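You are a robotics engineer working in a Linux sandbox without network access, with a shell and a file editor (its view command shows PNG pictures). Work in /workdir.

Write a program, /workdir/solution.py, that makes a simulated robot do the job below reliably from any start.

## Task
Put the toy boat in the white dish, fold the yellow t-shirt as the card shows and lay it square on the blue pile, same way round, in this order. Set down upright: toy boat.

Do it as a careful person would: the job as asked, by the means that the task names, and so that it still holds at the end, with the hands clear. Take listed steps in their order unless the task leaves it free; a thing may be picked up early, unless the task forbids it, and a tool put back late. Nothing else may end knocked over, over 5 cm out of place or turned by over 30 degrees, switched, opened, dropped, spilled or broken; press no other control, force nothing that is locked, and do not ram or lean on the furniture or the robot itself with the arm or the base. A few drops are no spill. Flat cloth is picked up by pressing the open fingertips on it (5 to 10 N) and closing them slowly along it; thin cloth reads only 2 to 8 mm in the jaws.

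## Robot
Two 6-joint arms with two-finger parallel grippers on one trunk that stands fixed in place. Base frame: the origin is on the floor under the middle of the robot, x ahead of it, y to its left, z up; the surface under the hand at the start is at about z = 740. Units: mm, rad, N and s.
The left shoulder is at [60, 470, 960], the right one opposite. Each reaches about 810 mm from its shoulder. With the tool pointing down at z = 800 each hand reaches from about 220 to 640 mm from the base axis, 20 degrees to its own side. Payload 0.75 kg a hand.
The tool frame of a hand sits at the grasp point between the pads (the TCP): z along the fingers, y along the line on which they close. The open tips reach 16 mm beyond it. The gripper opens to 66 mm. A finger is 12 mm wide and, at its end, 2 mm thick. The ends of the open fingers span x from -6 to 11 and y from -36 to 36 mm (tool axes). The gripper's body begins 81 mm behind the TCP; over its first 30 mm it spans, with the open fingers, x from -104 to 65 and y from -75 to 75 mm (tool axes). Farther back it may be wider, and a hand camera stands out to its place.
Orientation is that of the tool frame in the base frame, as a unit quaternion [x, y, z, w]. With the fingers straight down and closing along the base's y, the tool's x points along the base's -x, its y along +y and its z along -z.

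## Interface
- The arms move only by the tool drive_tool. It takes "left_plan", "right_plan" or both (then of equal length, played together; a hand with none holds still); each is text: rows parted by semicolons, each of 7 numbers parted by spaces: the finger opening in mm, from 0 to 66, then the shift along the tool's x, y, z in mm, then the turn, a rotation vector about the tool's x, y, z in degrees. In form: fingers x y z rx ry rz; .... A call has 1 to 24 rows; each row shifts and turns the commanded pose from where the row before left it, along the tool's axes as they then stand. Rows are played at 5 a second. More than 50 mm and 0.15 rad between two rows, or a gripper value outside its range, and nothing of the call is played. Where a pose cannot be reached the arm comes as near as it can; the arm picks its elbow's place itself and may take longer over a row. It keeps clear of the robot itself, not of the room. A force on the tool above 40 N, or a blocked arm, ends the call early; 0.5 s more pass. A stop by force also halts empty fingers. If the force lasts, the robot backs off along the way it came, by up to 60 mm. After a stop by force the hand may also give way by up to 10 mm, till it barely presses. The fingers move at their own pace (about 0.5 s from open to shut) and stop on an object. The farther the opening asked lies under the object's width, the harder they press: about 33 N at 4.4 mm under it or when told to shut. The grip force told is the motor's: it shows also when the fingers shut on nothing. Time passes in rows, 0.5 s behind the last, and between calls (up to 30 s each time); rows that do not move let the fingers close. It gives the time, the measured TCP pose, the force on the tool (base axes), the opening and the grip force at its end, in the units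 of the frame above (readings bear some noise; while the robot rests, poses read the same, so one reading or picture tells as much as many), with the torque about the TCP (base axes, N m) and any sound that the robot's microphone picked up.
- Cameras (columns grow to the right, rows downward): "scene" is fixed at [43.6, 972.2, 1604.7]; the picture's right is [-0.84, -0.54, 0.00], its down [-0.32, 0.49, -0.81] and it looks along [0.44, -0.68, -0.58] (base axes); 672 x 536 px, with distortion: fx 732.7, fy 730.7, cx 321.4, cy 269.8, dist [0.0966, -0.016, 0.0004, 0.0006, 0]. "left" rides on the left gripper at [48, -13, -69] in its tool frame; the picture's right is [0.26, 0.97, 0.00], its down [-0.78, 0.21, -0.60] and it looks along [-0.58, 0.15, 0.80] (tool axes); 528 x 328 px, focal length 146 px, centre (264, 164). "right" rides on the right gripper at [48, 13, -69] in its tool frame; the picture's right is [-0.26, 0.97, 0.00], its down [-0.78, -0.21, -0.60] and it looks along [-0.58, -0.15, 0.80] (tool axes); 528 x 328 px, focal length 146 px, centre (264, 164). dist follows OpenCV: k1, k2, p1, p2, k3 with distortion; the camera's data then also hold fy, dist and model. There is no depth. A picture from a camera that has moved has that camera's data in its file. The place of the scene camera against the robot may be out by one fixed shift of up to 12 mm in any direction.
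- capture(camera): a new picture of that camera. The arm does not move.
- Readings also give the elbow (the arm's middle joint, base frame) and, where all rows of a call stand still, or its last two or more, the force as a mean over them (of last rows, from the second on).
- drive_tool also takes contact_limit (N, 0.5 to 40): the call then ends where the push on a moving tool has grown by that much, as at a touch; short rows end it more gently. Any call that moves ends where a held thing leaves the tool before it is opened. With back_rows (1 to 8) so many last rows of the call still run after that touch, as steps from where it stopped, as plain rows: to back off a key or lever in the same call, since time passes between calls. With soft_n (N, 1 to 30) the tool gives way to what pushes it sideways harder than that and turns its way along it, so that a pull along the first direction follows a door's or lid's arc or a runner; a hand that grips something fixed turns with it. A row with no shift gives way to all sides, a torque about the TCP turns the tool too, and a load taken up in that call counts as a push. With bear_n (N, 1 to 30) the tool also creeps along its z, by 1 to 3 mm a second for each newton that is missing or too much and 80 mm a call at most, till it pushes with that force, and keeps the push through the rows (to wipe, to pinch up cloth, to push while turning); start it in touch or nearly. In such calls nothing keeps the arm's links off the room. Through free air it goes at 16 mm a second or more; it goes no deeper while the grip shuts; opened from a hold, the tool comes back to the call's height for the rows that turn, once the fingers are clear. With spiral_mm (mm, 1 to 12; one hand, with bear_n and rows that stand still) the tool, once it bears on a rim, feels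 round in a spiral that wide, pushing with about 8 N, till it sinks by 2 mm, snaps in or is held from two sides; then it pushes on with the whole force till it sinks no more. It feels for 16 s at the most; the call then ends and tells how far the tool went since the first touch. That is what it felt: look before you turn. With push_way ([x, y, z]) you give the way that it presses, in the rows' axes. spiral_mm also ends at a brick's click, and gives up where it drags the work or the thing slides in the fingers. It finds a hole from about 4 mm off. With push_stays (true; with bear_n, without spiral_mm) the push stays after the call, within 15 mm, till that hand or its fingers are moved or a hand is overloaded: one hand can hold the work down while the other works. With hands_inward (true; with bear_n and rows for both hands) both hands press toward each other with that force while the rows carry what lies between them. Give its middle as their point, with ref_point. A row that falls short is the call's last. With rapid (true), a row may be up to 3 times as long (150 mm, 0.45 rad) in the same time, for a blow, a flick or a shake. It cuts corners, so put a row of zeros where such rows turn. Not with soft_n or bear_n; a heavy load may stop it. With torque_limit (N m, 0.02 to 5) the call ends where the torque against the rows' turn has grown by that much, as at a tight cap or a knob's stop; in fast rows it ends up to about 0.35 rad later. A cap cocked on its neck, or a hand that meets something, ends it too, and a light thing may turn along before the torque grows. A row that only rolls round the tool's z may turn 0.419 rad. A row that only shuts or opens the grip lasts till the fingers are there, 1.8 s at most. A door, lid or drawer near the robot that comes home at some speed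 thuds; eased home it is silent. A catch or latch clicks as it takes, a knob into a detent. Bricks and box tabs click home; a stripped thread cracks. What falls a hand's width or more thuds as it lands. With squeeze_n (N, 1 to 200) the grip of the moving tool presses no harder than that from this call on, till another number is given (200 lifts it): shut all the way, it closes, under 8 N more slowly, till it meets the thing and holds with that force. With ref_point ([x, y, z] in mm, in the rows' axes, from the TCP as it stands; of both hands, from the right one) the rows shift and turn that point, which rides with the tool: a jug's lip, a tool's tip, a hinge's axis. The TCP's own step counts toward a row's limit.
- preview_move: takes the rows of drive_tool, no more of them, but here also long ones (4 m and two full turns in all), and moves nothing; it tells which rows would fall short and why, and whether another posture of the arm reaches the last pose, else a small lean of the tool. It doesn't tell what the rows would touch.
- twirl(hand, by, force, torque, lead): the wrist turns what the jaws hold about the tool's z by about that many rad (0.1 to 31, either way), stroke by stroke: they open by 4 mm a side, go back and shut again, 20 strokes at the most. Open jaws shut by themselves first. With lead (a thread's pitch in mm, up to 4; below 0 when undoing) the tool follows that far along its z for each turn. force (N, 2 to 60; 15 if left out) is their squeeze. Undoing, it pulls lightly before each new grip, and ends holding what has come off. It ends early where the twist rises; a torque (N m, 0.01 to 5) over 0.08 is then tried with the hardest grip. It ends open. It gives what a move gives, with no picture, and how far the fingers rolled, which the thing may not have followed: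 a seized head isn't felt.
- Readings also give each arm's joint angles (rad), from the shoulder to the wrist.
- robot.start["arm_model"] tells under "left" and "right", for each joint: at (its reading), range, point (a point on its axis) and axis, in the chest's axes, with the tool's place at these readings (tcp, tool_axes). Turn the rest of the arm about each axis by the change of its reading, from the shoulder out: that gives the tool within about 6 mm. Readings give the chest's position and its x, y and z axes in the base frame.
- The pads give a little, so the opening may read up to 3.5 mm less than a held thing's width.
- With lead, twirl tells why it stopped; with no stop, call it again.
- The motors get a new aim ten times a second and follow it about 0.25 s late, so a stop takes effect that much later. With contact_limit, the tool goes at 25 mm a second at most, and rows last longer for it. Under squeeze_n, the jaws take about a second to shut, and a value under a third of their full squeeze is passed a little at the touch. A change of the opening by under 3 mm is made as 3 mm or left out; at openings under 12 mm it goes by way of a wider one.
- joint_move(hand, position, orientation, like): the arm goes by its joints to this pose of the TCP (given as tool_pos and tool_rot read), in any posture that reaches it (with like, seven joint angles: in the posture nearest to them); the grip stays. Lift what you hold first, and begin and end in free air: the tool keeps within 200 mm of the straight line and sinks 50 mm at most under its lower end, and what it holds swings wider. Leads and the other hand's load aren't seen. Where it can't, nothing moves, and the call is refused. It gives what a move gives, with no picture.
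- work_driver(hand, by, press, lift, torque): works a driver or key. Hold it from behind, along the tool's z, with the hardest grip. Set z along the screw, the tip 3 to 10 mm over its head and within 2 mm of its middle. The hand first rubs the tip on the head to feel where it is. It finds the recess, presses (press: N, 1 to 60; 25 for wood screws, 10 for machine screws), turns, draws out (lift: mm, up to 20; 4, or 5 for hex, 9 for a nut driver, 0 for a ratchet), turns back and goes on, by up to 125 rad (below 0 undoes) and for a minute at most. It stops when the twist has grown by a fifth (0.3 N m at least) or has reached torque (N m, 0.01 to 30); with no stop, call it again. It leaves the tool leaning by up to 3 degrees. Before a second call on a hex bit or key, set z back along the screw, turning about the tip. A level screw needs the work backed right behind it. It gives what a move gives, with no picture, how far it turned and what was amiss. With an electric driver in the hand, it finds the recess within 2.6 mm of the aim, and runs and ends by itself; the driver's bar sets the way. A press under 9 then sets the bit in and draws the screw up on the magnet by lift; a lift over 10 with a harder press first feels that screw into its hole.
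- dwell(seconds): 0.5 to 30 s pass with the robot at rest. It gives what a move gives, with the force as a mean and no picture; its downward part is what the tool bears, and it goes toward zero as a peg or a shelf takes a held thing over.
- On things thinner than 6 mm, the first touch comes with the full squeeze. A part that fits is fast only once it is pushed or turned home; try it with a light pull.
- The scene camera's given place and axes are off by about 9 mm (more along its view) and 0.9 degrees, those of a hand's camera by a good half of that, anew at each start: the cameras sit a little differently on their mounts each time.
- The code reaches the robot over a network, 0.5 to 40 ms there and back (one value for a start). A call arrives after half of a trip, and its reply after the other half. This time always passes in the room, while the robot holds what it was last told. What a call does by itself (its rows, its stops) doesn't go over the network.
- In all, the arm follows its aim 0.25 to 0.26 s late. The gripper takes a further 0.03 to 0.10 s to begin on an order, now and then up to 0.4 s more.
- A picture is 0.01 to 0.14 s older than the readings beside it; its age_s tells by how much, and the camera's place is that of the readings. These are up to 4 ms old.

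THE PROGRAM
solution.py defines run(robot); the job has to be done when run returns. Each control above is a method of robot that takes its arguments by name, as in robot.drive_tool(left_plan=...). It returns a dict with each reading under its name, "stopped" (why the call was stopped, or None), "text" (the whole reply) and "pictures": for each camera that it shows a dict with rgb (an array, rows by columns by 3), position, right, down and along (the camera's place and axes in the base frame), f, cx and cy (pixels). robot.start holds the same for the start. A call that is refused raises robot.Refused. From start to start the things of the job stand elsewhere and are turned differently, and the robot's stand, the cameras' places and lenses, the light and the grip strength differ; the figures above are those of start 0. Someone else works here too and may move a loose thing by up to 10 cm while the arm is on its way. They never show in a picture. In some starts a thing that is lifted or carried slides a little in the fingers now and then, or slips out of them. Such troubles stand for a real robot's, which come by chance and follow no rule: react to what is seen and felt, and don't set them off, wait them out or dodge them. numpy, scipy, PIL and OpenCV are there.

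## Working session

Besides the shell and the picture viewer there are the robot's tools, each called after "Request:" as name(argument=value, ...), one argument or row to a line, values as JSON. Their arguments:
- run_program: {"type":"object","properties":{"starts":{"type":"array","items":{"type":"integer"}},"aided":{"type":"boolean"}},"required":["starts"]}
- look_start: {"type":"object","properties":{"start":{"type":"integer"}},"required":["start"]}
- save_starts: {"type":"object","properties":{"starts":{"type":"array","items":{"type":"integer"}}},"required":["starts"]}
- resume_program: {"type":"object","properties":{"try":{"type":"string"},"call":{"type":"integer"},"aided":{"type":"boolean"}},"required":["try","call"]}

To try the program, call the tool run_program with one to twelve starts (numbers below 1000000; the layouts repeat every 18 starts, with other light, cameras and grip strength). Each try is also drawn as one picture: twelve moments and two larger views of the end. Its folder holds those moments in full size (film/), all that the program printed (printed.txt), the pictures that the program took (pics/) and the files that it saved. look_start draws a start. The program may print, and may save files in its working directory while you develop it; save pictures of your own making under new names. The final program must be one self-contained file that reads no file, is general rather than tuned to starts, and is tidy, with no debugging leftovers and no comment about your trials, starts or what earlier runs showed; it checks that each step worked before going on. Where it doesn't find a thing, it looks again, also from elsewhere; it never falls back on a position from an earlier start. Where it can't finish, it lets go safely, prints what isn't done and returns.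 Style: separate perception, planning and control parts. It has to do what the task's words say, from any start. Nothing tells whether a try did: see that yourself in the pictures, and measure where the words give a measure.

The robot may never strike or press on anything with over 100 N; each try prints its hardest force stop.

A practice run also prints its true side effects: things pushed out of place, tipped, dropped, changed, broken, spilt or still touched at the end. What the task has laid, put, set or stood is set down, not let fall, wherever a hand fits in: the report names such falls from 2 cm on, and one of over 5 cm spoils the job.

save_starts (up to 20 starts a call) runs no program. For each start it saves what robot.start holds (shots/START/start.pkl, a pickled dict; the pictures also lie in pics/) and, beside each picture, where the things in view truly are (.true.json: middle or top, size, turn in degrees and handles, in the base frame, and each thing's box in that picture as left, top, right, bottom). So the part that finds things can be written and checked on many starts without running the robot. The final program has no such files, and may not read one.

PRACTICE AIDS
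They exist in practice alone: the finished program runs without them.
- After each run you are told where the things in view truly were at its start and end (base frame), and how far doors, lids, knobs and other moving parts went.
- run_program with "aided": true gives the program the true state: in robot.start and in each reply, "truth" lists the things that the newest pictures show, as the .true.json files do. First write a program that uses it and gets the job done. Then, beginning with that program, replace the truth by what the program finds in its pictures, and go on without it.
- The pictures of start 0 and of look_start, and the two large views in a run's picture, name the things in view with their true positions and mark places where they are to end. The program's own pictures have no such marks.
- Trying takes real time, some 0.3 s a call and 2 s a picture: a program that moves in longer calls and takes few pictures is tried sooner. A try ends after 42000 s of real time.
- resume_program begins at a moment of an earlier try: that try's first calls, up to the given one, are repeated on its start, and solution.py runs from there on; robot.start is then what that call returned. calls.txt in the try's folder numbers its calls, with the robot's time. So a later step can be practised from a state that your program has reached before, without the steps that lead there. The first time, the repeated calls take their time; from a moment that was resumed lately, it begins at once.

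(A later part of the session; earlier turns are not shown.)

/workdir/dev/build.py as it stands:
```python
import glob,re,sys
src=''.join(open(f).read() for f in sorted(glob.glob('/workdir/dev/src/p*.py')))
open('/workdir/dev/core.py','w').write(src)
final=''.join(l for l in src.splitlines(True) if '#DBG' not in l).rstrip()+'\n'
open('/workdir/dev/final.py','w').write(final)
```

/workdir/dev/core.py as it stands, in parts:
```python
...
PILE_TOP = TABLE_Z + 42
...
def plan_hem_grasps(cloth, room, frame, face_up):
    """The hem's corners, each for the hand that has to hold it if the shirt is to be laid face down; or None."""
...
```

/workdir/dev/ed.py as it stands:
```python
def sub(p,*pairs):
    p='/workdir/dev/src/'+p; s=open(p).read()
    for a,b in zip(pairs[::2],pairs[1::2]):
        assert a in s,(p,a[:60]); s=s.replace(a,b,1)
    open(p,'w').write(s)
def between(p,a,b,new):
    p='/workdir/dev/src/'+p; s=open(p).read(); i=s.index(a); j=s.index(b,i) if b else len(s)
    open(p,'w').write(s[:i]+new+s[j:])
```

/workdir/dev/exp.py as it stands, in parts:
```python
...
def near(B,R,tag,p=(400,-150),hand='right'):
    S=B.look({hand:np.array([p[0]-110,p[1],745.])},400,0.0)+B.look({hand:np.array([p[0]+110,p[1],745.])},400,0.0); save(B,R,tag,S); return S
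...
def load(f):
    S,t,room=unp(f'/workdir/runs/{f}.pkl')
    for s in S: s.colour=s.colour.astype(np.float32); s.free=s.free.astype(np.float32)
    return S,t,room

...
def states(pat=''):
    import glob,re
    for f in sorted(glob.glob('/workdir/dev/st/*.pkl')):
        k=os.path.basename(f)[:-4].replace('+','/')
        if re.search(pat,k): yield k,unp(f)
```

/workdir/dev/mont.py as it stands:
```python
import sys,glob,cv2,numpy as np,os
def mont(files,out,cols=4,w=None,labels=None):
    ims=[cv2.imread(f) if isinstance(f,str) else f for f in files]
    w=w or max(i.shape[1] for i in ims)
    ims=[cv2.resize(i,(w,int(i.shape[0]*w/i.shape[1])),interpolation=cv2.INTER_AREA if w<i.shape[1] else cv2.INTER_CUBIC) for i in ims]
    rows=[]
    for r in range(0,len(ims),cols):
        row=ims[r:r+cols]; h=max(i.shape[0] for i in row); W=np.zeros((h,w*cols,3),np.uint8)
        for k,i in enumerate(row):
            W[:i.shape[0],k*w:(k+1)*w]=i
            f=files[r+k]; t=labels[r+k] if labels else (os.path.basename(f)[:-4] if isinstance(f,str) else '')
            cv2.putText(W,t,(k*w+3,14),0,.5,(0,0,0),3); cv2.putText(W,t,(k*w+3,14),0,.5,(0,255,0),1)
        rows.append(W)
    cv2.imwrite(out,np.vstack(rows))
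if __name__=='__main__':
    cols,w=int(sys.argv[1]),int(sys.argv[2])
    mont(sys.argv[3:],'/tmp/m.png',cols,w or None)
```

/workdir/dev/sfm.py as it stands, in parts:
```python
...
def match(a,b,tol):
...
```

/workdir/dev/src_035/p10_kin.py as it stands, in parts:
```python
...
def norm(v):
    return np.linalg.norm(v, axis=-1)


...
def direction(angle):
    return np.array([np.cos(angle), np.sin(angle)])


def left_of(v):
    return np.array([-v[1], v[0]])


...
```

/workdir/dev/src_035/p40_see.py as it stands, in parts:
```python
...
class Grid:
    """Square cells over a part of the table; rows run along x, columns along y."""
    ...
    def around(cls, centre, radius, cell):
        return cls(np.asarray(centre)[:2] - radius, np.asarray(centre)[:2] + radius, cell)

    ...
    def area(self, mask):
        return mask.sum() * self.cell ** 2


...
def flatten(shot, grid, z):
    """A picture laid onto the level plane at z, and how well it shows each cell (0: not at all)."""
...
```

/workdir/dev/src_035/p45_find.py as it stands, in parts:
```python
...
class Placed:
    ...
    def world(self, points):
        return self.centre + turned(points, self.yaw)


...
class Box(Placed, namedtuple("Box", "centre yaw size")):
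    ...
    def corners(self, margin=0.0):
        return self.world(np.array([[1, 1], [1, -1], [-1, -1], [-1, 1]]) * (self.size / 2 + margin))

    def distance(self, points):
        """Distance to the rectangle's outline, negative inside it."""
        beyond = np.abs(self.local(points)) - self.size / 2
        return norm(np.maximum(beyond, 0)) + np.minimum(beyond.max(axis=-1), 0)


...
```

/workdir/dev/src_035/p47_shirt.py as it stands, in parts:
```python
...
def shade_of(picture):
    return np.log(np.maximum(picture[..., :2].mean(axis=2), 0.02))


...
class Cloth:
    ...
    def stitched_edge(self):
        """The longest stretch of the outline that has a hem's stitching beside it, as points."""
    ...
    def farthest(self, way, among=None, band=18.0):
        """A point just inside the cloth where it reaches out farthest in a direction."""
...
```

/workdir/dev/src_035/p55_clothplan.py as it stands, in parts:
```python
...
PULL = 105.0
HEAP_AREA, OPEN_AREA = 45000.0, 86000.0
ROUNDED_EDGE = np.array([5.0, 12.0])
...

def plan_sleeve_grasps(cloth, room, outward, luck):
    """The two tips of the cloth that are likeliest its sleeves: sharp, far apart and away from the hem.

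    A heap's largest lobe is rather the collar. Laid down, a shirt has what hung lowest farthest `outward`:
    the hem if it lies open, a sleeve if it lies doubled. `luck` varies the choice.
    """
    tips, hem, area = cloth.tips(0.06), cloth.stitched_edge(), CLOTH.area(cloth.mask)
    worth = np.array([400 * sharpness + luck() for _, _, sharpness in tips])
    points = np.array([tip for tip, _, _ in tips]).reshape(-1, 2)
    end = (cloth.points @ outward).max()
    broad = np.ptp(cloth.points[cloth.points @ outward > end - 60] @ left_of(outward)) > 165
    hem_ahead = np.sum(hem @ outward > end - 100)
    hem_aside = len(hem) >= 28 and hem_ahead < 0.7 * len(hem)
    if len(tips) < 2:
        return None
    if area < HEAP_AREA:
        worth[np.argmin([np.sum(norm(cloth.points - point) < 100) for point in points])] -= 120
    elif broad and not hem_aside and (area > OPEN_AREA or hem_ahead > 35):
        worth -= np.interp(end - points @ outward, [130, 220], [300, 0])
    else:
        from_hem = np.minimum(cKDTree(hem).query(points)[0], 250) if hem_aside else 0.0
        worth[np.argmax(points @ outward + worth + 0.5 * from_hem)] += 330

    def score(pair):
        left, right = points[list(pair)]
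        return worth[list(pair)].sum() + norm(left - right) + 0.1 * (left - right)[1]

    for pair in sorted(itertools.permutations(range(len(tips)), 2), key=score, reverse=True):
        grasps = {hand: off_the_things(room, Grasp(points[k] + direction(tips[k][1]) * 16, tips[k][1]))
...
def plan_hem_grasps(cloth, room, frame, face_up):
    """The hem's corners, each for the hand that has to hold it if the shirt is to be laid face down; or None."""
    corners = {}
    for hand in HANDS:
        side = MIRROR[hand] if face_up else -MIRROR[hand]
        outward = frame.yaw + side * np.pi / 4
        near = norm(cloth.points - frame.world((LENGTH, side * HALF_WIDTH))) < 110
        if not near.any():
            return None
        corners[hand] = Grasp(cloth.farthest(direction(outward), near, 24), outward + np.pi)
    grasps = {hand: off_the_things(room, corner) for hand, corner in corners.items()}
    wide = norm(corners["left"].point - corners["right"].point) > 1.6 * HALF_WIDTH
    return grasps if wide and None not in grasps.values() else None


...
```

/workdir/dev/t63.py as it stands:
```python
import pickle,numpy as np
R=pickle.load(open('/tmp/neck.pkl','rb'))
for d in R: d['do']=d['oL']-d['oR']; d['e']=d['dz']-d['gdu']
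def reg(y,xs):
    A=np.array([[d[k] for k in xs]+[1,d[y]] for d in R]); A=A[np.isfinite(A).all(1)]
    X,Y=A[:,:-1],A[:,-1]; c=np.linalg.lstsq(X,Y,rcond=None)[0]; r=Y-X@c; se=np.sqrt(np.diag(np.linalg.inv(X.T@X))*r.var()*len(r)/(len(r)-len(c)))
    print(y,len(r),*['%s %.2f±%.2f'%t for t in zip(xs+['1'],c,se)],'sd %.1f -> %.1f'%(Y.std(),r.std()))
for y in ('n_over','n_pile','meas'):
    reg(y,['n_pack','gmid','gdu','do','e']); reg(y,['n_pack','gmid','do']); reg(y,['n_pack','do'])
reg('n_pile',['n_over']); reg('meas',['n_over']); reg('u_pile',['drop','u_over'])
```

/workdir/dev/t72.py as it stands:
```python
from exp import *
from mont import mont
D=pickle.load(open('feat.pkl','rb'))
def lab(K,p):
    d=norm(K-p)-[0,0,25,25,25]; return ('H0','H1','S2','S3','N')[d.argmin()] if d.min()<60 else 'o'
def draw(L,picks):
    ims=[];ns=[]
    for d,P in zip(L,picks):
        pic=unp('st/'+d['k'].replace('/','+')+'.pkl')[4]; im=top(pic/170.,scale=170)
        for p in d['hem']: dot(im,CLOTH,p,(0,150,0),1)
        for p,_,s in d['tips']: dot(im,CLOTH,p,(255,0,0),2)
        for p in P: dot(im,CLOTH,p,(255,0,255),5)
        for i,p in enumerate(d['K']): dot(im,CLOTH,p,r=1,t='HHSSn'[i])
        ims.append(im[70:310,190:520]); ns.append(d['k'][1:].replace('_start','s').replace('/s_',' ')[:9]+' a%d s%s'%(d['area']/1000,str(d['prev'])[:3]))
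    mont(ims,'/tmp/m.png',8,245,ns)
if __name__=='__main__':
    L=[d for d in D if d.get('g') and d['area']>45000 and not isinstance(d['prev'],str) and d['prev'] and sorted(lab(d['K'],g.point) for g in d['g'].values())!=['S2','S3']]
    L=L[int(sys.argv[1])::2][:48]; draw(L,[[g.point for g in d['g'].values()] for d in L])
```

View /tmp/m.png

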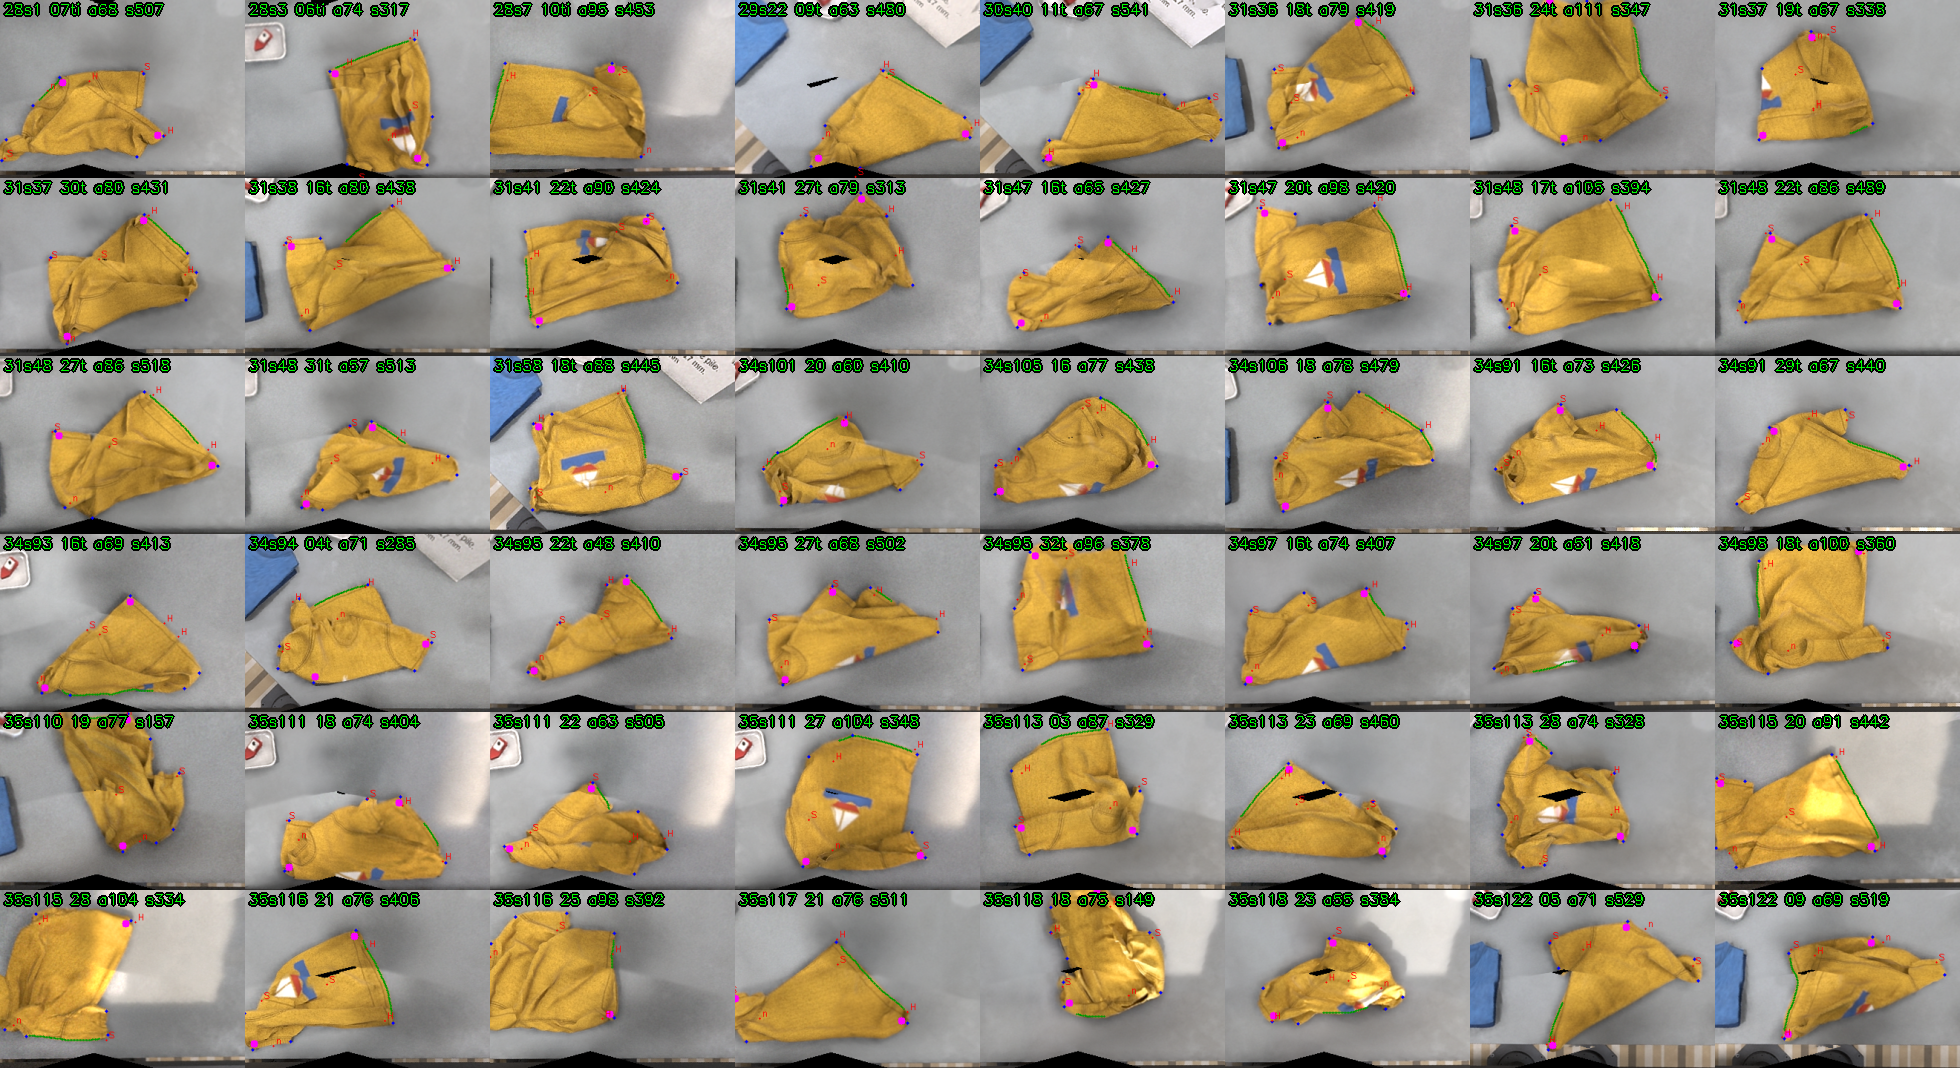

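```bash
cd /workdir/dev; cat > t73.py <<'E'
from t72 import *
import glob,re
from collections import defaultdict
byk={d['k']:d for d in D}; T=defaultdict(list)
for f in sorted(glob.glob('../runs/02[89]_*/out.txt')+glob.glob('../runs/03*/out.txt')):
    run=f.split('/')[2]; seq=[]
    for l in open(f):
        m=re.match(r'\[\d+ t=.*?\] (\d\d)(tips|hem|flat) ',l)
        if m: seq.append([byk.get(f'{run}/s_{m[1]}{m[2]}'),{},False])
        elif l.startswith('  shut') and seq and not seq[-1][2]:
            for h,a in re.findall(r"'(left|right)', [^\[]*\[([^\]]*)\]",l): seq[-1][1][h]=np.array(a.split(','),float)[:2]
        elif re.match(r'\[.*?\] stretch',l) and seq: seq[-1][2]=True
    for i,(d,P,st) in enumerate(seq[:-1]):
        if d and st and d['k'].endswith('tips') and len(P)==2:
            n=next((j for j,s in enumerate(seq[i:]) if s[0]['k'].endswith('flat')),None)
            L=sorted(lab(d['K'],p) for p in P.values()); L=''.join(x[0] for x in L)+('x' if L in(['H0','S2'],['H1','S3']) else '=' if L[0]==L[1] else '')
            T[L].append(n if n is not None else -(len(seq)-i))
for k,v in sorted(T.items()):
    v=np.array(v); e=np.where(v<0,-v+2,v); print(k,len(v),'P(2) %.2f mean %.1f'%(np.mean(v==2),e.mean()),sorted(v.tolist()) if len(v)<60 else np.bincount(e))
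E
python3 t73.py
```

```text
HN 54 P(2) 0.00 mean 7.6 [-12, -11, -10, -10, -10, -9, -9, -8, -8, -8, -8, -8, -8, -8, -7, -7, -7, -7, -7, -6, -6, -6, -6, -6, -5, -5, -5, -5, -4, -4, -3, -3, -3, -3, -3, -2, -2, -2, 4, 4, 5, 5, 5, 5, 5, 6, 6, 6, 6, 7, 7, 8, 8, 9]
HS 9 P(2) 0.11 mean 7.1 [-9, -9, -8, -7, -5, -4, 2, 4, 4]
HSx 35 P(2) 0.00 mean 5.9 [-10, -10, -7, -7, -7, -6, -6, -6, -6, -5, -5, -5, -5, -5, -4, -4, -4, -4, -4, -3, -3, -3, -2, -2, 3, 3, 3, 3, 3, 3, 3, 3, 4, 4, 5]
Ho 4 P(2) 0.00 mean 6.5 [-8, -2, 5, 7]
NS 22 P(2) 0.05 mean 6.9 [-12, -11, -10, -8, -7, -7, -7, -5, -5, -4, -4, -3, -3, -2, 2, 3, 3, 4, 5, 5, 6, 7]
No 8 P(2) 0.00 mean 6.2 [-8, -6, -4, -3, -2, 4, 5, 8]
SS 139 P(2) 0.67 mean 3.2 [ 0  0 93  8 10  9  6  4  2  3  3  1]
So 9 P(2) 0.11 mean 6.3 [-9, -9, -7, -4, -4, -3, 2, 3, 4]
```

```bash
cd /workdir/dev; cat > t74.py <<'E'
from t72 import *
from scipy.optimize import minimize
from collections import Counter
L=[d for d in D if not d['k'].endswith('flat') and d['area']>45000 and d['prev'] is not None and len(d['tips'])>2 and (d['k'].endswith('tips'))]
def feats(d):
    P=np.array([t[0] for t in d['tips']]); sh=np.array([t[2] for t in d['tips']]); o=d['o']; pts=d['pts']; hem=d['hem']
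    end=(pts@o).max(); near=(pts@o).min(); ahead=(P@o-near)/(end-near); deep=np.clip((end-near-250)/100,0,1)
    wid=np.ptp(pts[pts@o>end-60]@left_of(o)); broad=np.clip((wid-130)/80,0,1)
    dh=cKDTree(hem).query(P)[0] if len(hem) else np.full(len(P),500.); w=np.clip((len(hem)-15)/30,0,1)
    lobe=np.array([np.sum(norm(pts-p)<100)*16/1e4 for p in P]); twin=np.array([np.sort(norm(P-p))[1]<125 for p in P])*1.
    big=np.clip((d['area']-70000)/25000,0,1)
    F={'sharp':sh*5,'ahead':ahead,'ahead*broad':ahead*broad,'ahead*deep':ahead*deep,'ahead*big':ahead*big,'hem':w*np.minimum(dh,200)/200,'hemnear':w*np.minimum(dh,80)/80,'lobe':lobe,'twin':twin}
    pairs=list(itertools.combinations(range(len(P)),2)); X={k:np.array([v[a]+v[b] for a,b in pairs]) for k,v in F.items()}
    dd=np.array([norm(P[a]-P[b]) for a,b in pairs]); X['dist']=dd/200; X['dist250']=np.minimum(dd,230)/100
    labs=[lab(d['K'],p+direction(t[1])*16) for p,t in zip(P,d['tips'])]; y=np.array([sorted((labs[a],labs[b]))==['S2','S3'] for a,b in pairs]); ok=dd>150
    return {k:v[ok] for k,v in X.items()},y[ok],[''.join(sorted(labs[a][0]+labs[b][0])) for (a,b),k in zip(pairs,ok) if k]
A=[feats(d) for d in L]; T=[a for a in A if a[1].any()]; print(len(A),len(T),'now',sum(sorted(lab(d['K'],g.point) for g in d['g'].values())==['S2','S3'] for d in L if d.get('g')))
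def fit(keys):
    Xs=[np.column_stack([a[0][k] for k in keys]) for a in T]
    f=lambda w: sum(np.logaddexp.reduce(X@w)-np.logaddexp.reduce((X@w)[a[1]]) for X,a in zip(Xs,T))+0.03*w@w
    r=minimize(f,np.zeros(len(keys))); acc=sum(a[1][np.argmax(X@r.x)] for X,a in zip(Xs,T))
    C=Counter(a[2][np.argmax(np.column_stack([a[0][k] for k in keys])@r.x)] for a in A)
    return r.fun,acc,dict(zip(keys,r.x.round(1).tolist())),dict(C)
keys=[]
for _ in range(8):
    b=min(((fit(keys+[k]),k) for k in A[0][0] if k not in keys),key=lambda x:x[0][0]); keys.append(b[1]); print(round(b[0][0],1),*b[0][1:])
E
python3 t74.py
```

```text
168 110 now 64
193.5 39 {'hem': 2.6} {'So': 11, 'SS': 39, 'HS': 26, 'NS': 67, 'HN': 14, 'Ho': 1, 'No': 2, 'oo': 3, 'HH': 5}
173.4 47 {'hem': 3.4, 'dist': 1.7} {'SS': 47, 'So': 12, 'HS': 37, 'NS': 29, 'HN': 32, 'No': 6, 'oo': 2, 'Ho': 3}
165.6 52 {'hem': 3.4, 'dist': 1.2, 'sharp': 1.8} {'SS': 52, 'HS': 45, 'So': 9, 'NS': 33, 'HN': 22, 'No': 3, 'oo': 3, 'HH': 1}
159.6 60 {'hem': 4.1, 'dist': 1.8, 'sharp': 1.7, 'ahead': 1.1} {'SS': 60, 'So': 7, 'HS': 43, 'HN': 19, 'NS': 31, 'No': 5, 'oo': 2, 'Ho': 1}
132.3 65 {'hem': 4.3, 'dist': 2.8, 'sharp': 1.8, 'ahead': 4.1, 'ahead*deep': -6.0} {'SS': 65, 'So': 9, 'HS': 39, 'HN': 19, 'NS': 29, 'No': 4, 'oo': 2, 'Ho': 1}
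125.4 70 {'hem': 4.4, 'dist': 3.0, 'sharp': 1.7, 'ahead': 7.8, 'ahead*deep': -6.7, 'ahead*broad': -4.0} {'SS': 70, 'So': 9, 'HS': 38, 'HN': 20, 'NS': 24, 'No': 6, 'oo': 1}
124.5 70 {'hem': 4.5, 'dist': 3.1, 'sharp': 1.7, 'ahead': 7.6, 'ahead*deep': -5.6, 'ahead*broad': -3.5, 'ahead*big': -1.7} {'SS': 70, 'So': 9, 'HS': 36, 'HN': 19, 'NS': 26, 'No': 6, 'oo': 1, 'Ho': 1}
124.0 70 {'hem': 3.6, 'dist': 3.1, 'sharp': 1.7, 'ahead': 7.7, 'ahead*deep': -5.7, 'ahead*broad': -3.6, 'ahead*big': -1.7, 'hemnear': 1.2} {'SS': 70, 'So': 8, 'HS': 37, 'HN': 19, 'NS': 26, 'No': 5, 'oo': 1, 'Ho': 2}
```

```bash
cd /workdir/dev; cat >> t63.py <<'E'
print()
for d in R: d['mo']=(d['oL']+d['oR'])/2-7.5; d['r35']=float(d['run']>'035'); d['r34']=float(d['run']>'034'); d['side']=(d['eL']-d['eR'])/2; d['cp']=d['meas']+d['side']
for y in ('eC','eF','su','drop'): reg(y,['mo','r34','r35'])
reg('side',['gmid','do','n_pack']); reg('cp',['gmid','do','n_pack','asym']);reg('cp',['gmid','do']); reg('cp',['gmid','do','pkyaw','gdu']); reg('sv',['pkyaw','asym'])
E
python3 t63.py | tail -10; diff src_034/p55_clothplan.py src/p55_clothplan.py | head -40
```

```text
eC 50 mo -0.25±2.11 r34 3.09±2.73 r35 4.36±2.96 1 -8.95±1.93 sd 8.4 -> 7.8
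eF 50 mo 0.80±2.49 r34 -1.12±3.23 r35 -6.59±3.49 1 2.05±2.28 sd 9.9 -> 9.3
su 50 mo 0.57±2.17 r34 1.64±2.81 r35 -1.59±3.04 1 -6.37±1.99 sd 8.1 -> 8.1
drop 50 mo -1.47±2.51 r34 -9.43±3.25 r35 2.91±3.52 1 183.39±2.30 sd 10.2 -> 9.3
side 50 gmid -0.46±0.15 do 1.35±0.82 n_pack -0.04±0.08 1 -4.48±1.80 sd 5.9 -> 5.2
cp 49 gmid -1.51±0.44 do 7.49±2.36 n_pack 0.15±0.24 asym 0.72±0.57 1 -5.92±5.46 sd 19.2 -> 14.4
cp 49 gmid -1.74±0.41 do 8.08±2.26 1 -8.53±5.07 sd 19.2 -> 14.7
cp 49 gmid -1.04±0.74 do 7.34±2.31 pkyaw -1.59±1.08 gdu -0.14±0.43 1 -7.07±6.41 sd 19.2 -> 14.4
sv 50 pkyaw -1.04±0.37 asym 0.77±0.32 1 -5.31±1.72 sd 8.9 -> 6.2
7c7
< FOLD_AT = 216.0
---
> FOLD_AT = 218.0
192c192
<     collar = 55 + np.mean([length for length, _ in grips.values()]) / 2
---
>     collar = 57 + np.mean([length for length, _ in grips.values()]) / 2
223c223
< def worst_flaw(cloth, neckline, pile):
---
> def worst_flaw(cloth, collar, pile):
229,230c229,230
<     front_up = neckline is not None and len(cloth.emblem) > 20 and package.local(cloth.emblem)[:, 0].mean() < 0
<     off_middle = abs((neckline - package.centre) @ left_of(direction(pile.yaw))) if front_up else np.inf
---
>     front_up = collar is not None and len(cloth.emblem) > 20 and package.local(cloth.emblem)[:, 0].mean() < 0
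>     off_middle = abs((collar - package.centre) @ left_of(direction(pile.yaw))) if front_up else np.inf
236c236
<     print('  size', package.size - target.size, 'edges', edges, 'sides', sides.min(), sides.max(), 'neck', neckline is not None and package.local(neckline), np.array([f[0] * 100 for f in flaws]))  #DBG
---
>     print('  size', package.size - target.size, 'edges', edges, 'sides', sides.min(), sides.max(), 'neck', collar is not None and package.local(collar), np.array([f[0] * 100 for f in flaws]))  #DBG
```

```bash
cd /workdir/dev; python3 hm.py 035_start110 035_start117 035_start118 035_start108; grep -h -A1 "fold held" ../runs/035*/out.txt | grep -B1 hanging | head -24
```

```text
035_start110 top 831.0 pct [13.5 23.5 26.  31.  43.5 48.5]
035_start117 top 831.0 pct [11.  21.  23.5 28.5 38.5 48.5]
035_start118 top 815.0 pct [ 3.5 13.5 21.  23.5 28.5 31. ]
035_start108 top 810.0 pct [ 6.  18.5 21.  23.5 26.  28.5]
fold held {'left': 8.4, 'right': 8.4}
hanging {'left': 8.4, 'right': 8.1}
--
fold held {'left': 7.9, 'right': 7.5}
hanging {'left': 7.9, 'right': 7.5}
--
fold held {'left': 6.5, 'right': 7.5}
hanging {'left': 6.5, 'right': 7.5}
--
fold held {'left': 6.2, 'right': 8.1}
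hanging {'left': 6.2, 'right': 8.1}
--
fold held {'left': 8.5, 'right': 8.8}
hanging {'left': 8.5, 'right': 8.8}
--
fold held {'left': 6.8, 'right': 7.3}
hanging {'left': 6.8, 'right': 7.0}
--
fold held {'left': 8.2, 'right': 8.0}
hanging {'left': 8.2, 'right': 8.0}
--
fold held {'left': 6.4, 'right': 7.2}
hanging {'left': 6.4, 'right': 7.2}
--
```

View /tmp/m.png

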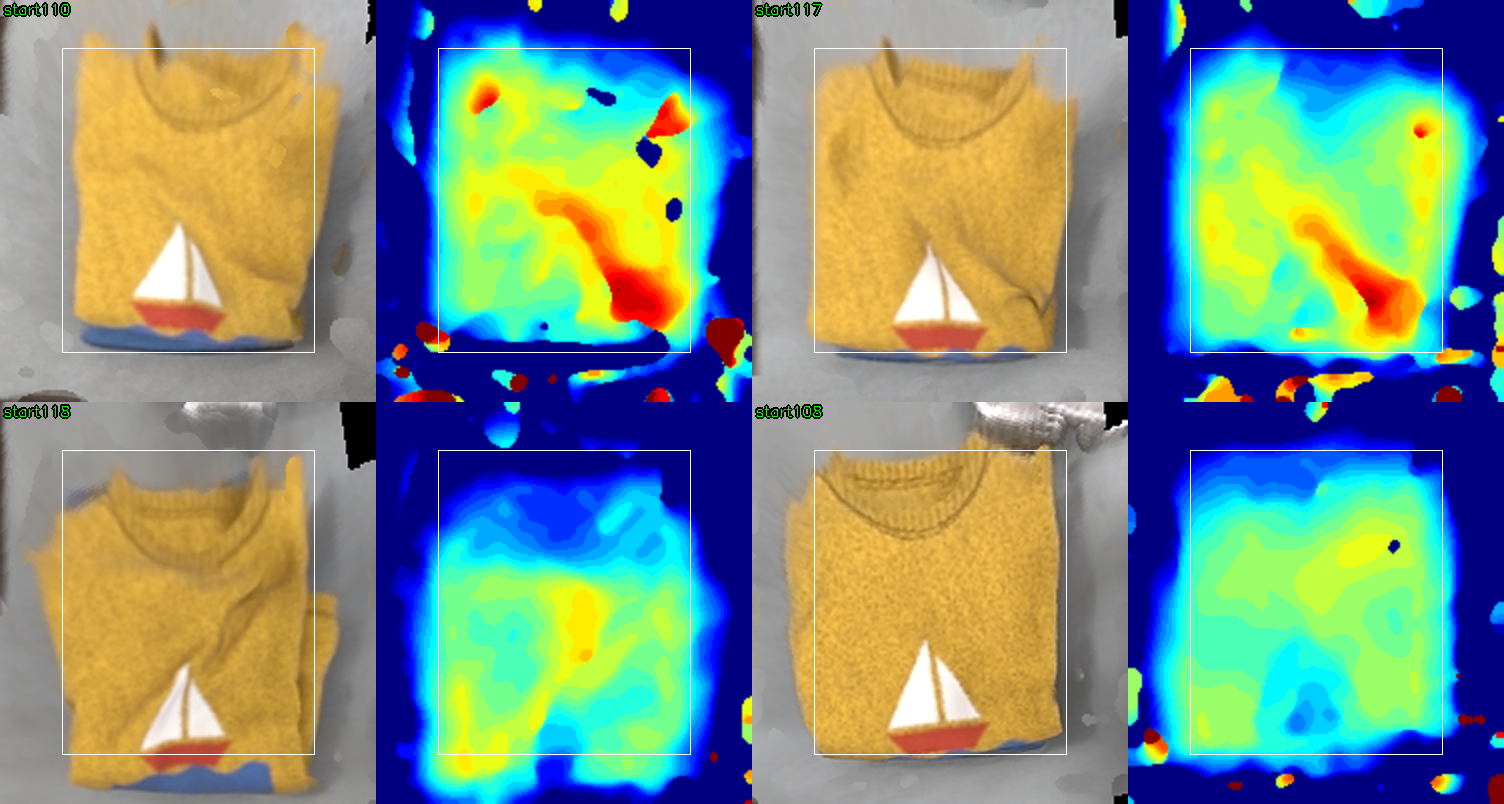

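```bash
cd /workdir/dev; sed -n 1,119p src/p40_see.py | grep -n "def \|class " ; sed -n '/^def flatten/,/^def is_/p' src/p40_see.py; cat > t75.py <<'E'
from exp import *
import glob
def relief(shots,pile,blur=5,lo=0.8,hi=4):
    grid=Grid.around(pile.centre,140,2.0); heights=PILE_TOP+np.arange(0.,76,3); match=[]
    for z in heights:
        grains=[]
        for shot in shots:
            s=shade_of(flatten(shot,grid,z)[0]); g=cv2.GaussianBlur(s,None,lo)-cv2.GaussianBlur(s,None,hi)
            grains.append(g/np.sqrt(cv2.GaussianBlur(g*g,None,3)+1e-6))
        match.append(cv2.GaussianBlur(sum(a*b for a,b in itertools.combinations(grains,2)),None,blur))
    H=ndimage.median_filter(heights[np.argmax(match,axis=0)],7)[pile.distance(grid.xy)<-20]
    return np.percentile(H,[50,97,99.5])
R=[]
for f in sorted(glob.glob('../runs/03[2-5]*/s_??pile.pkl')):
    S,t,room=load(f[8:-4]); R.append([t['top_z'],*relief(S,room.pile),*relief(S,room.pile,7,0.7,2.5)])
R=np.array(R); R=R[np.argsort(R[:,0])]
for r in R[::2]: print(r[0],r[1],r[2:4]-r[1],r[4],r[5:]-r[4])
print([round(np.corrcoef(R[:,0],R[:,a]-R[:,b])[0,1],2) for a,b in((2,1),(3,1),(5,4),(6,4))])
E
python3 t75.py
```

```text
5:def clear_of_fingers(shots):
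16:class Grid:
19:    def __init__(self, low, high, cell):
25:    def around(cls, centre, radius, cell):
28:    def sample(self, values, points, outside=0.0):
33:    def fill(self, polygon):
38:    def depth(self, mask):
43:    def disc(self, radius):
47:    def opened(self, mask, radius):
50:    def closed(self, mask, radius):
53:    def area(self, mask):
57:def largest(mask):
62:def flatten(shot, grid, z):
73:def mosaic(shots, grid, z, sharpness=4):
84:def table_colour(rgb, free):
92:class Eyes:
95:    def __init__(self, arms, shots, errors):
108:    def develop(self, shot):
116:    def shoot(self, hand):
def flatten(shot, grid, z):
    """A picture laid onto the level plane at z, and how well it shows each cell (0: not at all)."""
    points = at_height(grid.xy, z)
    pixels = shot.project(points).astype(np.float32)
    picture = cv2.remap(shot.colour, pixels, None, cv2.INTER_CUBIC)
    seen = cv2.remap(shot.free, pixels, None, cv2.INTER_LINEAR)
    sight = shot.position - points
    steepness = np.maximum(sight[..., 2], 0) / norm(sight)
    return picture, (seen * steepness ** 4 * (300 / norm(sight)) ** 2).astype(np.float32)


def mosaic(shots, grid, z, sharpness=4):
    """The pictures merged on a level plane, each cell mostly from the one that shows it best."""
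    total, weights = np.zeros(grid.shape + (3,)), np.zeros(grid.shape)
    for shot in shots:
        picture, quality = flatten(shot, grid, z)
        weight = quality.astype(float) ** sharpness
        total += picture * weight[..., None]
        weights += weight
    return (total / np.maximum(weights, 1e-300)[..., None]).astype(np.float32), weights ** (1 / sharpness)


def table_colour(rgb, free):
    """The commonest bright and nearly neutral colour in a picture."""
    pixels = rgb[free].astype(float)[::7] + 1
    top = pixels.max(axis=1)
    pale = pixels[(top > 60) & (top - pixels.min(axis=1) < 0.3 * top)]
    return np.median(pale, axis=0) if len(pale) > 300 else None


class Eyes:
    """Takes calibrated pictures whose colours are scaled so that the table is near (1, 1, 1)."""

    def __init__(self, arms, shots, errors):
        self.arms, self.errors = arms, errors
        self.free, self.tint = {}, {}
        for hand in HANDS:
            own = [shot for shot in shots if shot.hand == hand]
            clear = clear_of_fingers(own)
            inside = cv2.distanceTransform(np.pad(clear, 1).astype(np.uint8), cv2.DIST_L2, 3)[1:-1, 1:-1]
            self.free[hand] = np.clip((inside - 2) / 14, 0, 1)
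            colours = [table_colour(shot.rgb, clear) for shot in own]
            self.tint[hand] = np.median([c for c in colours if c is not None], axis=0)
        for shot in shots:
            self.develop(shot)

    def develop(self, shot):
        shot.colour = (shot.rgb / self.tint[shot.hand]).astype(np.float32)
        level = shot.colour.max(axis=2)
        black = (level < 0.42) & (level - shot.colour.min(axis=2) < 0.06 + 0.15 * level)
        black = cv2.dilate(cv2.morphologyEx(black.astype(np.uint8), cv2.MORPH_OPEN, np.ones((5, 5))), np.ones((5, 5)))
        shot.free = self.free[shot.hand] * np.where(black, 0.05, 1).astype(np.float32)
        return shot.place(self.errors[shot.hand])

    def shoot(self, hand):
        return self.develop(self.arms.capture(hand))


810.0 803.0 [54. 54.] 803.0 [18. 54.]
811.0 806.0 [39. 51.] 806.0 [18. 30.]
812.0 806.0 [42. 51.] 806.0 [42. 45.]
813.0 803.0 [54. 54.] 803.0 [21. 54.]
813.0 806.0 [51. 51.] 806.0 [39. 45.]
813.0 803.0 [39. 54.] 803.0 [ 6. 30.]
813.0 806.0 [48. 51.] 803.0 [9. 9.]
814.0 809.0 [48. 48.] 809.0 [ 7.3 45. ]
814.0 806.0 [51. 51.] 806.0 [6. 9.]
814.0 809.0 [48. 48.] 806.0 [12. 30.]
814.0 809.0 [48. 48.] 809.0 [27. 30.]
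815.0 803.0 [54. 54.] 803.0 [ 9. 54.]
815.0 806.0 [51. 51.] 806.0 [ 6. 51.]
816.0 803.0 [54. 54.] 803.0 [36. 54.]
816.0 803.0 [ 9. 54.] 803.0 [ 6. 54.]
816.0 809.0 [48. 48.] 809.0 [24. 39.]
816.0 803.0 [54. 54.] 803.0 [53.2 54. ]
817.0 806.0 [51. 51.] 806.0 [27. 51.]
817.0 806.0 [51. 51.] 806.0 [24. 51.]
818.0 806.0 [ 9. 51.] 806.0 [ 6. 51.]
818.0 809.0 [48. 48.] 809.0 [ 6. 36.]
819.0 809.0 [12. 48.] 809.0 [ 6. 12.]
819.0 806.0 [48. 51.] 806.0 [27. 33.]
819.0 812.0 [45. 45.] 809.0 [24. 48.]
820.0 806.0 [27. 51.] 806.0 [15. 51.]
820.0 815.0 [27. 42.] 815.0 [ 6. 15.]
820.0 809.0 [48. 48.] 809.0 [42. 45.]
821.0 809.0 [48. 48.] 812.0 [42. 42.]
824.0 809.0 [45. 48.] 809.0 [ 9. 12.]
826.0 809.0 [48. 48.] 809.0 [48. 48.]
826.0 815.0 [42. 42.] 815.0 [33. 42.]
826.0 812.0 [12. 45.] 812.0 [ 9. 12.]
828.0 815.0 [42. 42.] 815.0 [ 9.  41.7]
829.0 806.0 [51. 51.] 806.0 [12. 51.]
829.0 806.0 [12. 51.] 806.0 [12. 12.]
830.0 809.0 [48. 48.] 809.0 [36. 39.]
831.0 812.0 [45. 45.] 812.0 [ 6. 45.]
831.0 806.0 [42. 51.] 806.0 [18. 30.]
833.0 812.0 [45. 45.] 812.0 [42. 45.]
833.0 809.0 [39. 48.] 809.0 [30. 33.]
835.0 815.0 [18. 42.] 815.0 [9. 9.]
839.0 815.0 [42. 42.] 815.0 [30. 42.]
[np.float64(-0.22), np.float64(-0.63), np.float64(0.12), np.float64(-0.06)]
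```

```bash
cd /workdir/dev; cat ed.py; python3 - <<'E'
from ed import *
between('p55_clothplan.py','def plan_sleeve_grasps','    def score(pair):','''def plan_sleeve_grasps(cloth, room, outward, luck):
    """The two tips of the cloth that are likeliest its sleeves: sharp, far apart and away from the hem.

    A heap's largest lobe is rather the collar. Laid down, a shirt has what hung lowest farthest `outward`:
    the hem if it lies long and ends broad, a sleeve if it lies doubled. `luck` varies the choice.
    """
    tips, hem, ahead = cloth.tips(0.06), cloth.stitched_edge(), cloth.points @ outward
    if len(tips) < 2:
        return None
    points = np.array([tip for tip, _, _ in tips])
    worth = np.array([450 * sharpness + luck() for _, _, sharpness in tips])
    if CLOTH.area(cloth.mask) < HEAP_AREA:
        worth[np.argmin([np.sum(norm(cloth.points - point) < 100) for point in points])] -= 125
    else:
        breadth = np.ptp(cloth.points[ahead > ahead.max() - 60] @ left_of(outward))
        lowest = 520 - np.interp(np.ptp(ahead), [250, 350], [0, 450]) - np.interp(breadth, [130, 210], [0, 270])
        worth += lowest * (points @ outward) / np.ptp(ahead)
        if len(hem):
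            worth += np.interp(len(hem), [15, 45], [0, 1.6]) * np.minimum(cKDTree(hem).query(points)[0], 200)

''')
sub('p55_clothplan.py','HEAP_AREA, OPEN_AREA = 45000.0, 86000.0','HEAP_AREA = 45000.0',
'''        near = norm(cloth.points - frame.world((LENGTH, side * HALF_WIDTH))) < 110
        if not near.any():
            return None
        corners[hand] = Grasp(cloth.farthest(direction(outward), near, 24), outward + np.pi)
''','''        gap = norm(cloth.points - frame.world((LENGTH, side * HALF_WIDTH)))
        if gap.min() > 90:
            return None
        corners[hand] = Grasp(cloth.farthest(direction(outward), gap < gap.min() + 72, 24), outward + np.pi)
''',
'''    wide = norm(corners["left"].point - corners["right"].point) > 1.6 * HALF_WIDTH
    return grasps if wide and None''','''    plausible = 1.6 * HALF_WIDTH < norm(corners["left"].point - corners["right"].point) < 2.08 * HALF_WIDTH
    return grasps if plausible and None''')
E
grep -n "def plan_sleeve_grasps" -A34 src/p55_clothplan.py | tail -18
```

```text
def sub(p,*pairs):
    p='/workdir/dev/src/'+p; s=open(p).read()
    for a,b in zip(pairs[::2],pairs[1::2]):
        assert a in s,(p,a[:60]); s=s.replace(a,b,1)
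    open(p,'w').write(s)
def between(p,a,b,new):
    p='/workdir/dev/src/'+p; s=open(p).read(); i=s.index(a); j=s.index(b,i) if b else len(s)
    open(p,'w').write(s[:i]+new+s[j:])
94-        if len(hem):
95-            worth += np.interp(len(hem), [15, 45], [0, 1.6]) * np.minimum(cKDTree(hem).query(points)[0], 200)
96-
97-    def score(pair):
98-        left, right = points[list(pair)]
99-        return worth[list(pair)].sum() + norm(left - right) + 0.1 * (left - right)[1]
100-
101-    for pair in sorted(itertools.permutations(range(len(tips)), 2), key=score, reverse=True):
102-        grasps = {hand: off_the_things(room, Grasp(points[k] + direction(tips[k][1]) * 16, tips[k][1]))
103-                  for hand, k in zip(HANDS, pair)}
104-        if None not in grasps.values() and takeable(room, grasps):
105-            return grasps
106-    return None
107-
108-
109-def plan_hem_grasps(cloth, room, frame, face_up):
110-    """The hem's corners, each for the hand that has to hold it if the shirt is to be laid face down; or None."""
111-    corners = {}
```

```bash
cd /workdir/dev; cp core.py core_old.py; python3 build.py; cat > t76.py <<'E'
from t72 import *
import core_old
from collections import Counter
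byk={d['k']:d for d in D}; C=Counter(); N=Counter()
for k,(cl,t,room,prev,pic) in states('(tips|hem)$'):
    d=byk[k]
    if k.endswith('tips'):
        g=plan_sleeve_grasps(cl,room,d['o'],lambda:0)
        kind='first' if prev is None else 'heap' if d['area']<45000 else 'laid' if d['prev']=='laid' else 'open'
        for T,gg in((C,d['g']),(N,g)): T[kind,''.join(sorted(lab(d['K'],x.point)[0] for x in (gg or {}).values()))]+=1
    fr=d['F'] or d['S']
    if fr:
        r=[]
        for m in (core_old,core):
            g=m.plan_hem_grasps(cl,room,fr,False); r.append(g and [int(norm(d['K'][:2]-x.point).min()) for x in g.values()]+[int(norm(g['left'].point-g['right'].point))])
        if r[0]!=r[1] and (not r[0] or not r[1] or np.abs(np.subtract(*r)).max()>4): print(k,*r)
for k in sorted(set(C)|set(N)): print(k,C[k],N[k])
E
python3 t76.py
```

```text
032_start69/s_08hem [72, 177, 366] None
035_start112/s_07hem [107, 13, 368] [24, 13, 265]
('first', 'NS') 1 1
('first', 'SS') 94 94
('heap', 'HN') 24 23
('heap', 'HS') 16 16
('heap', 'Ho') 0 1
('heap', 'NS') 9 9
('heap', 'No') 2 2
('heap', 'SS') 9 9
('heap', 'So') 4 4
('laid', 'HH') 1 0
('laid', 'HN') 1 2
('laid', 'HS') 2 1
('laid', 'SS') 12 13
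('open', 'HN') 24 19
('open', 'HS') 46 38
('open', 'Ho') 4 4
('open', 'NS') 11 21
('open', 'No') 4 11
('open', 'SS') 52 51
('open', 'So') 11 8
```

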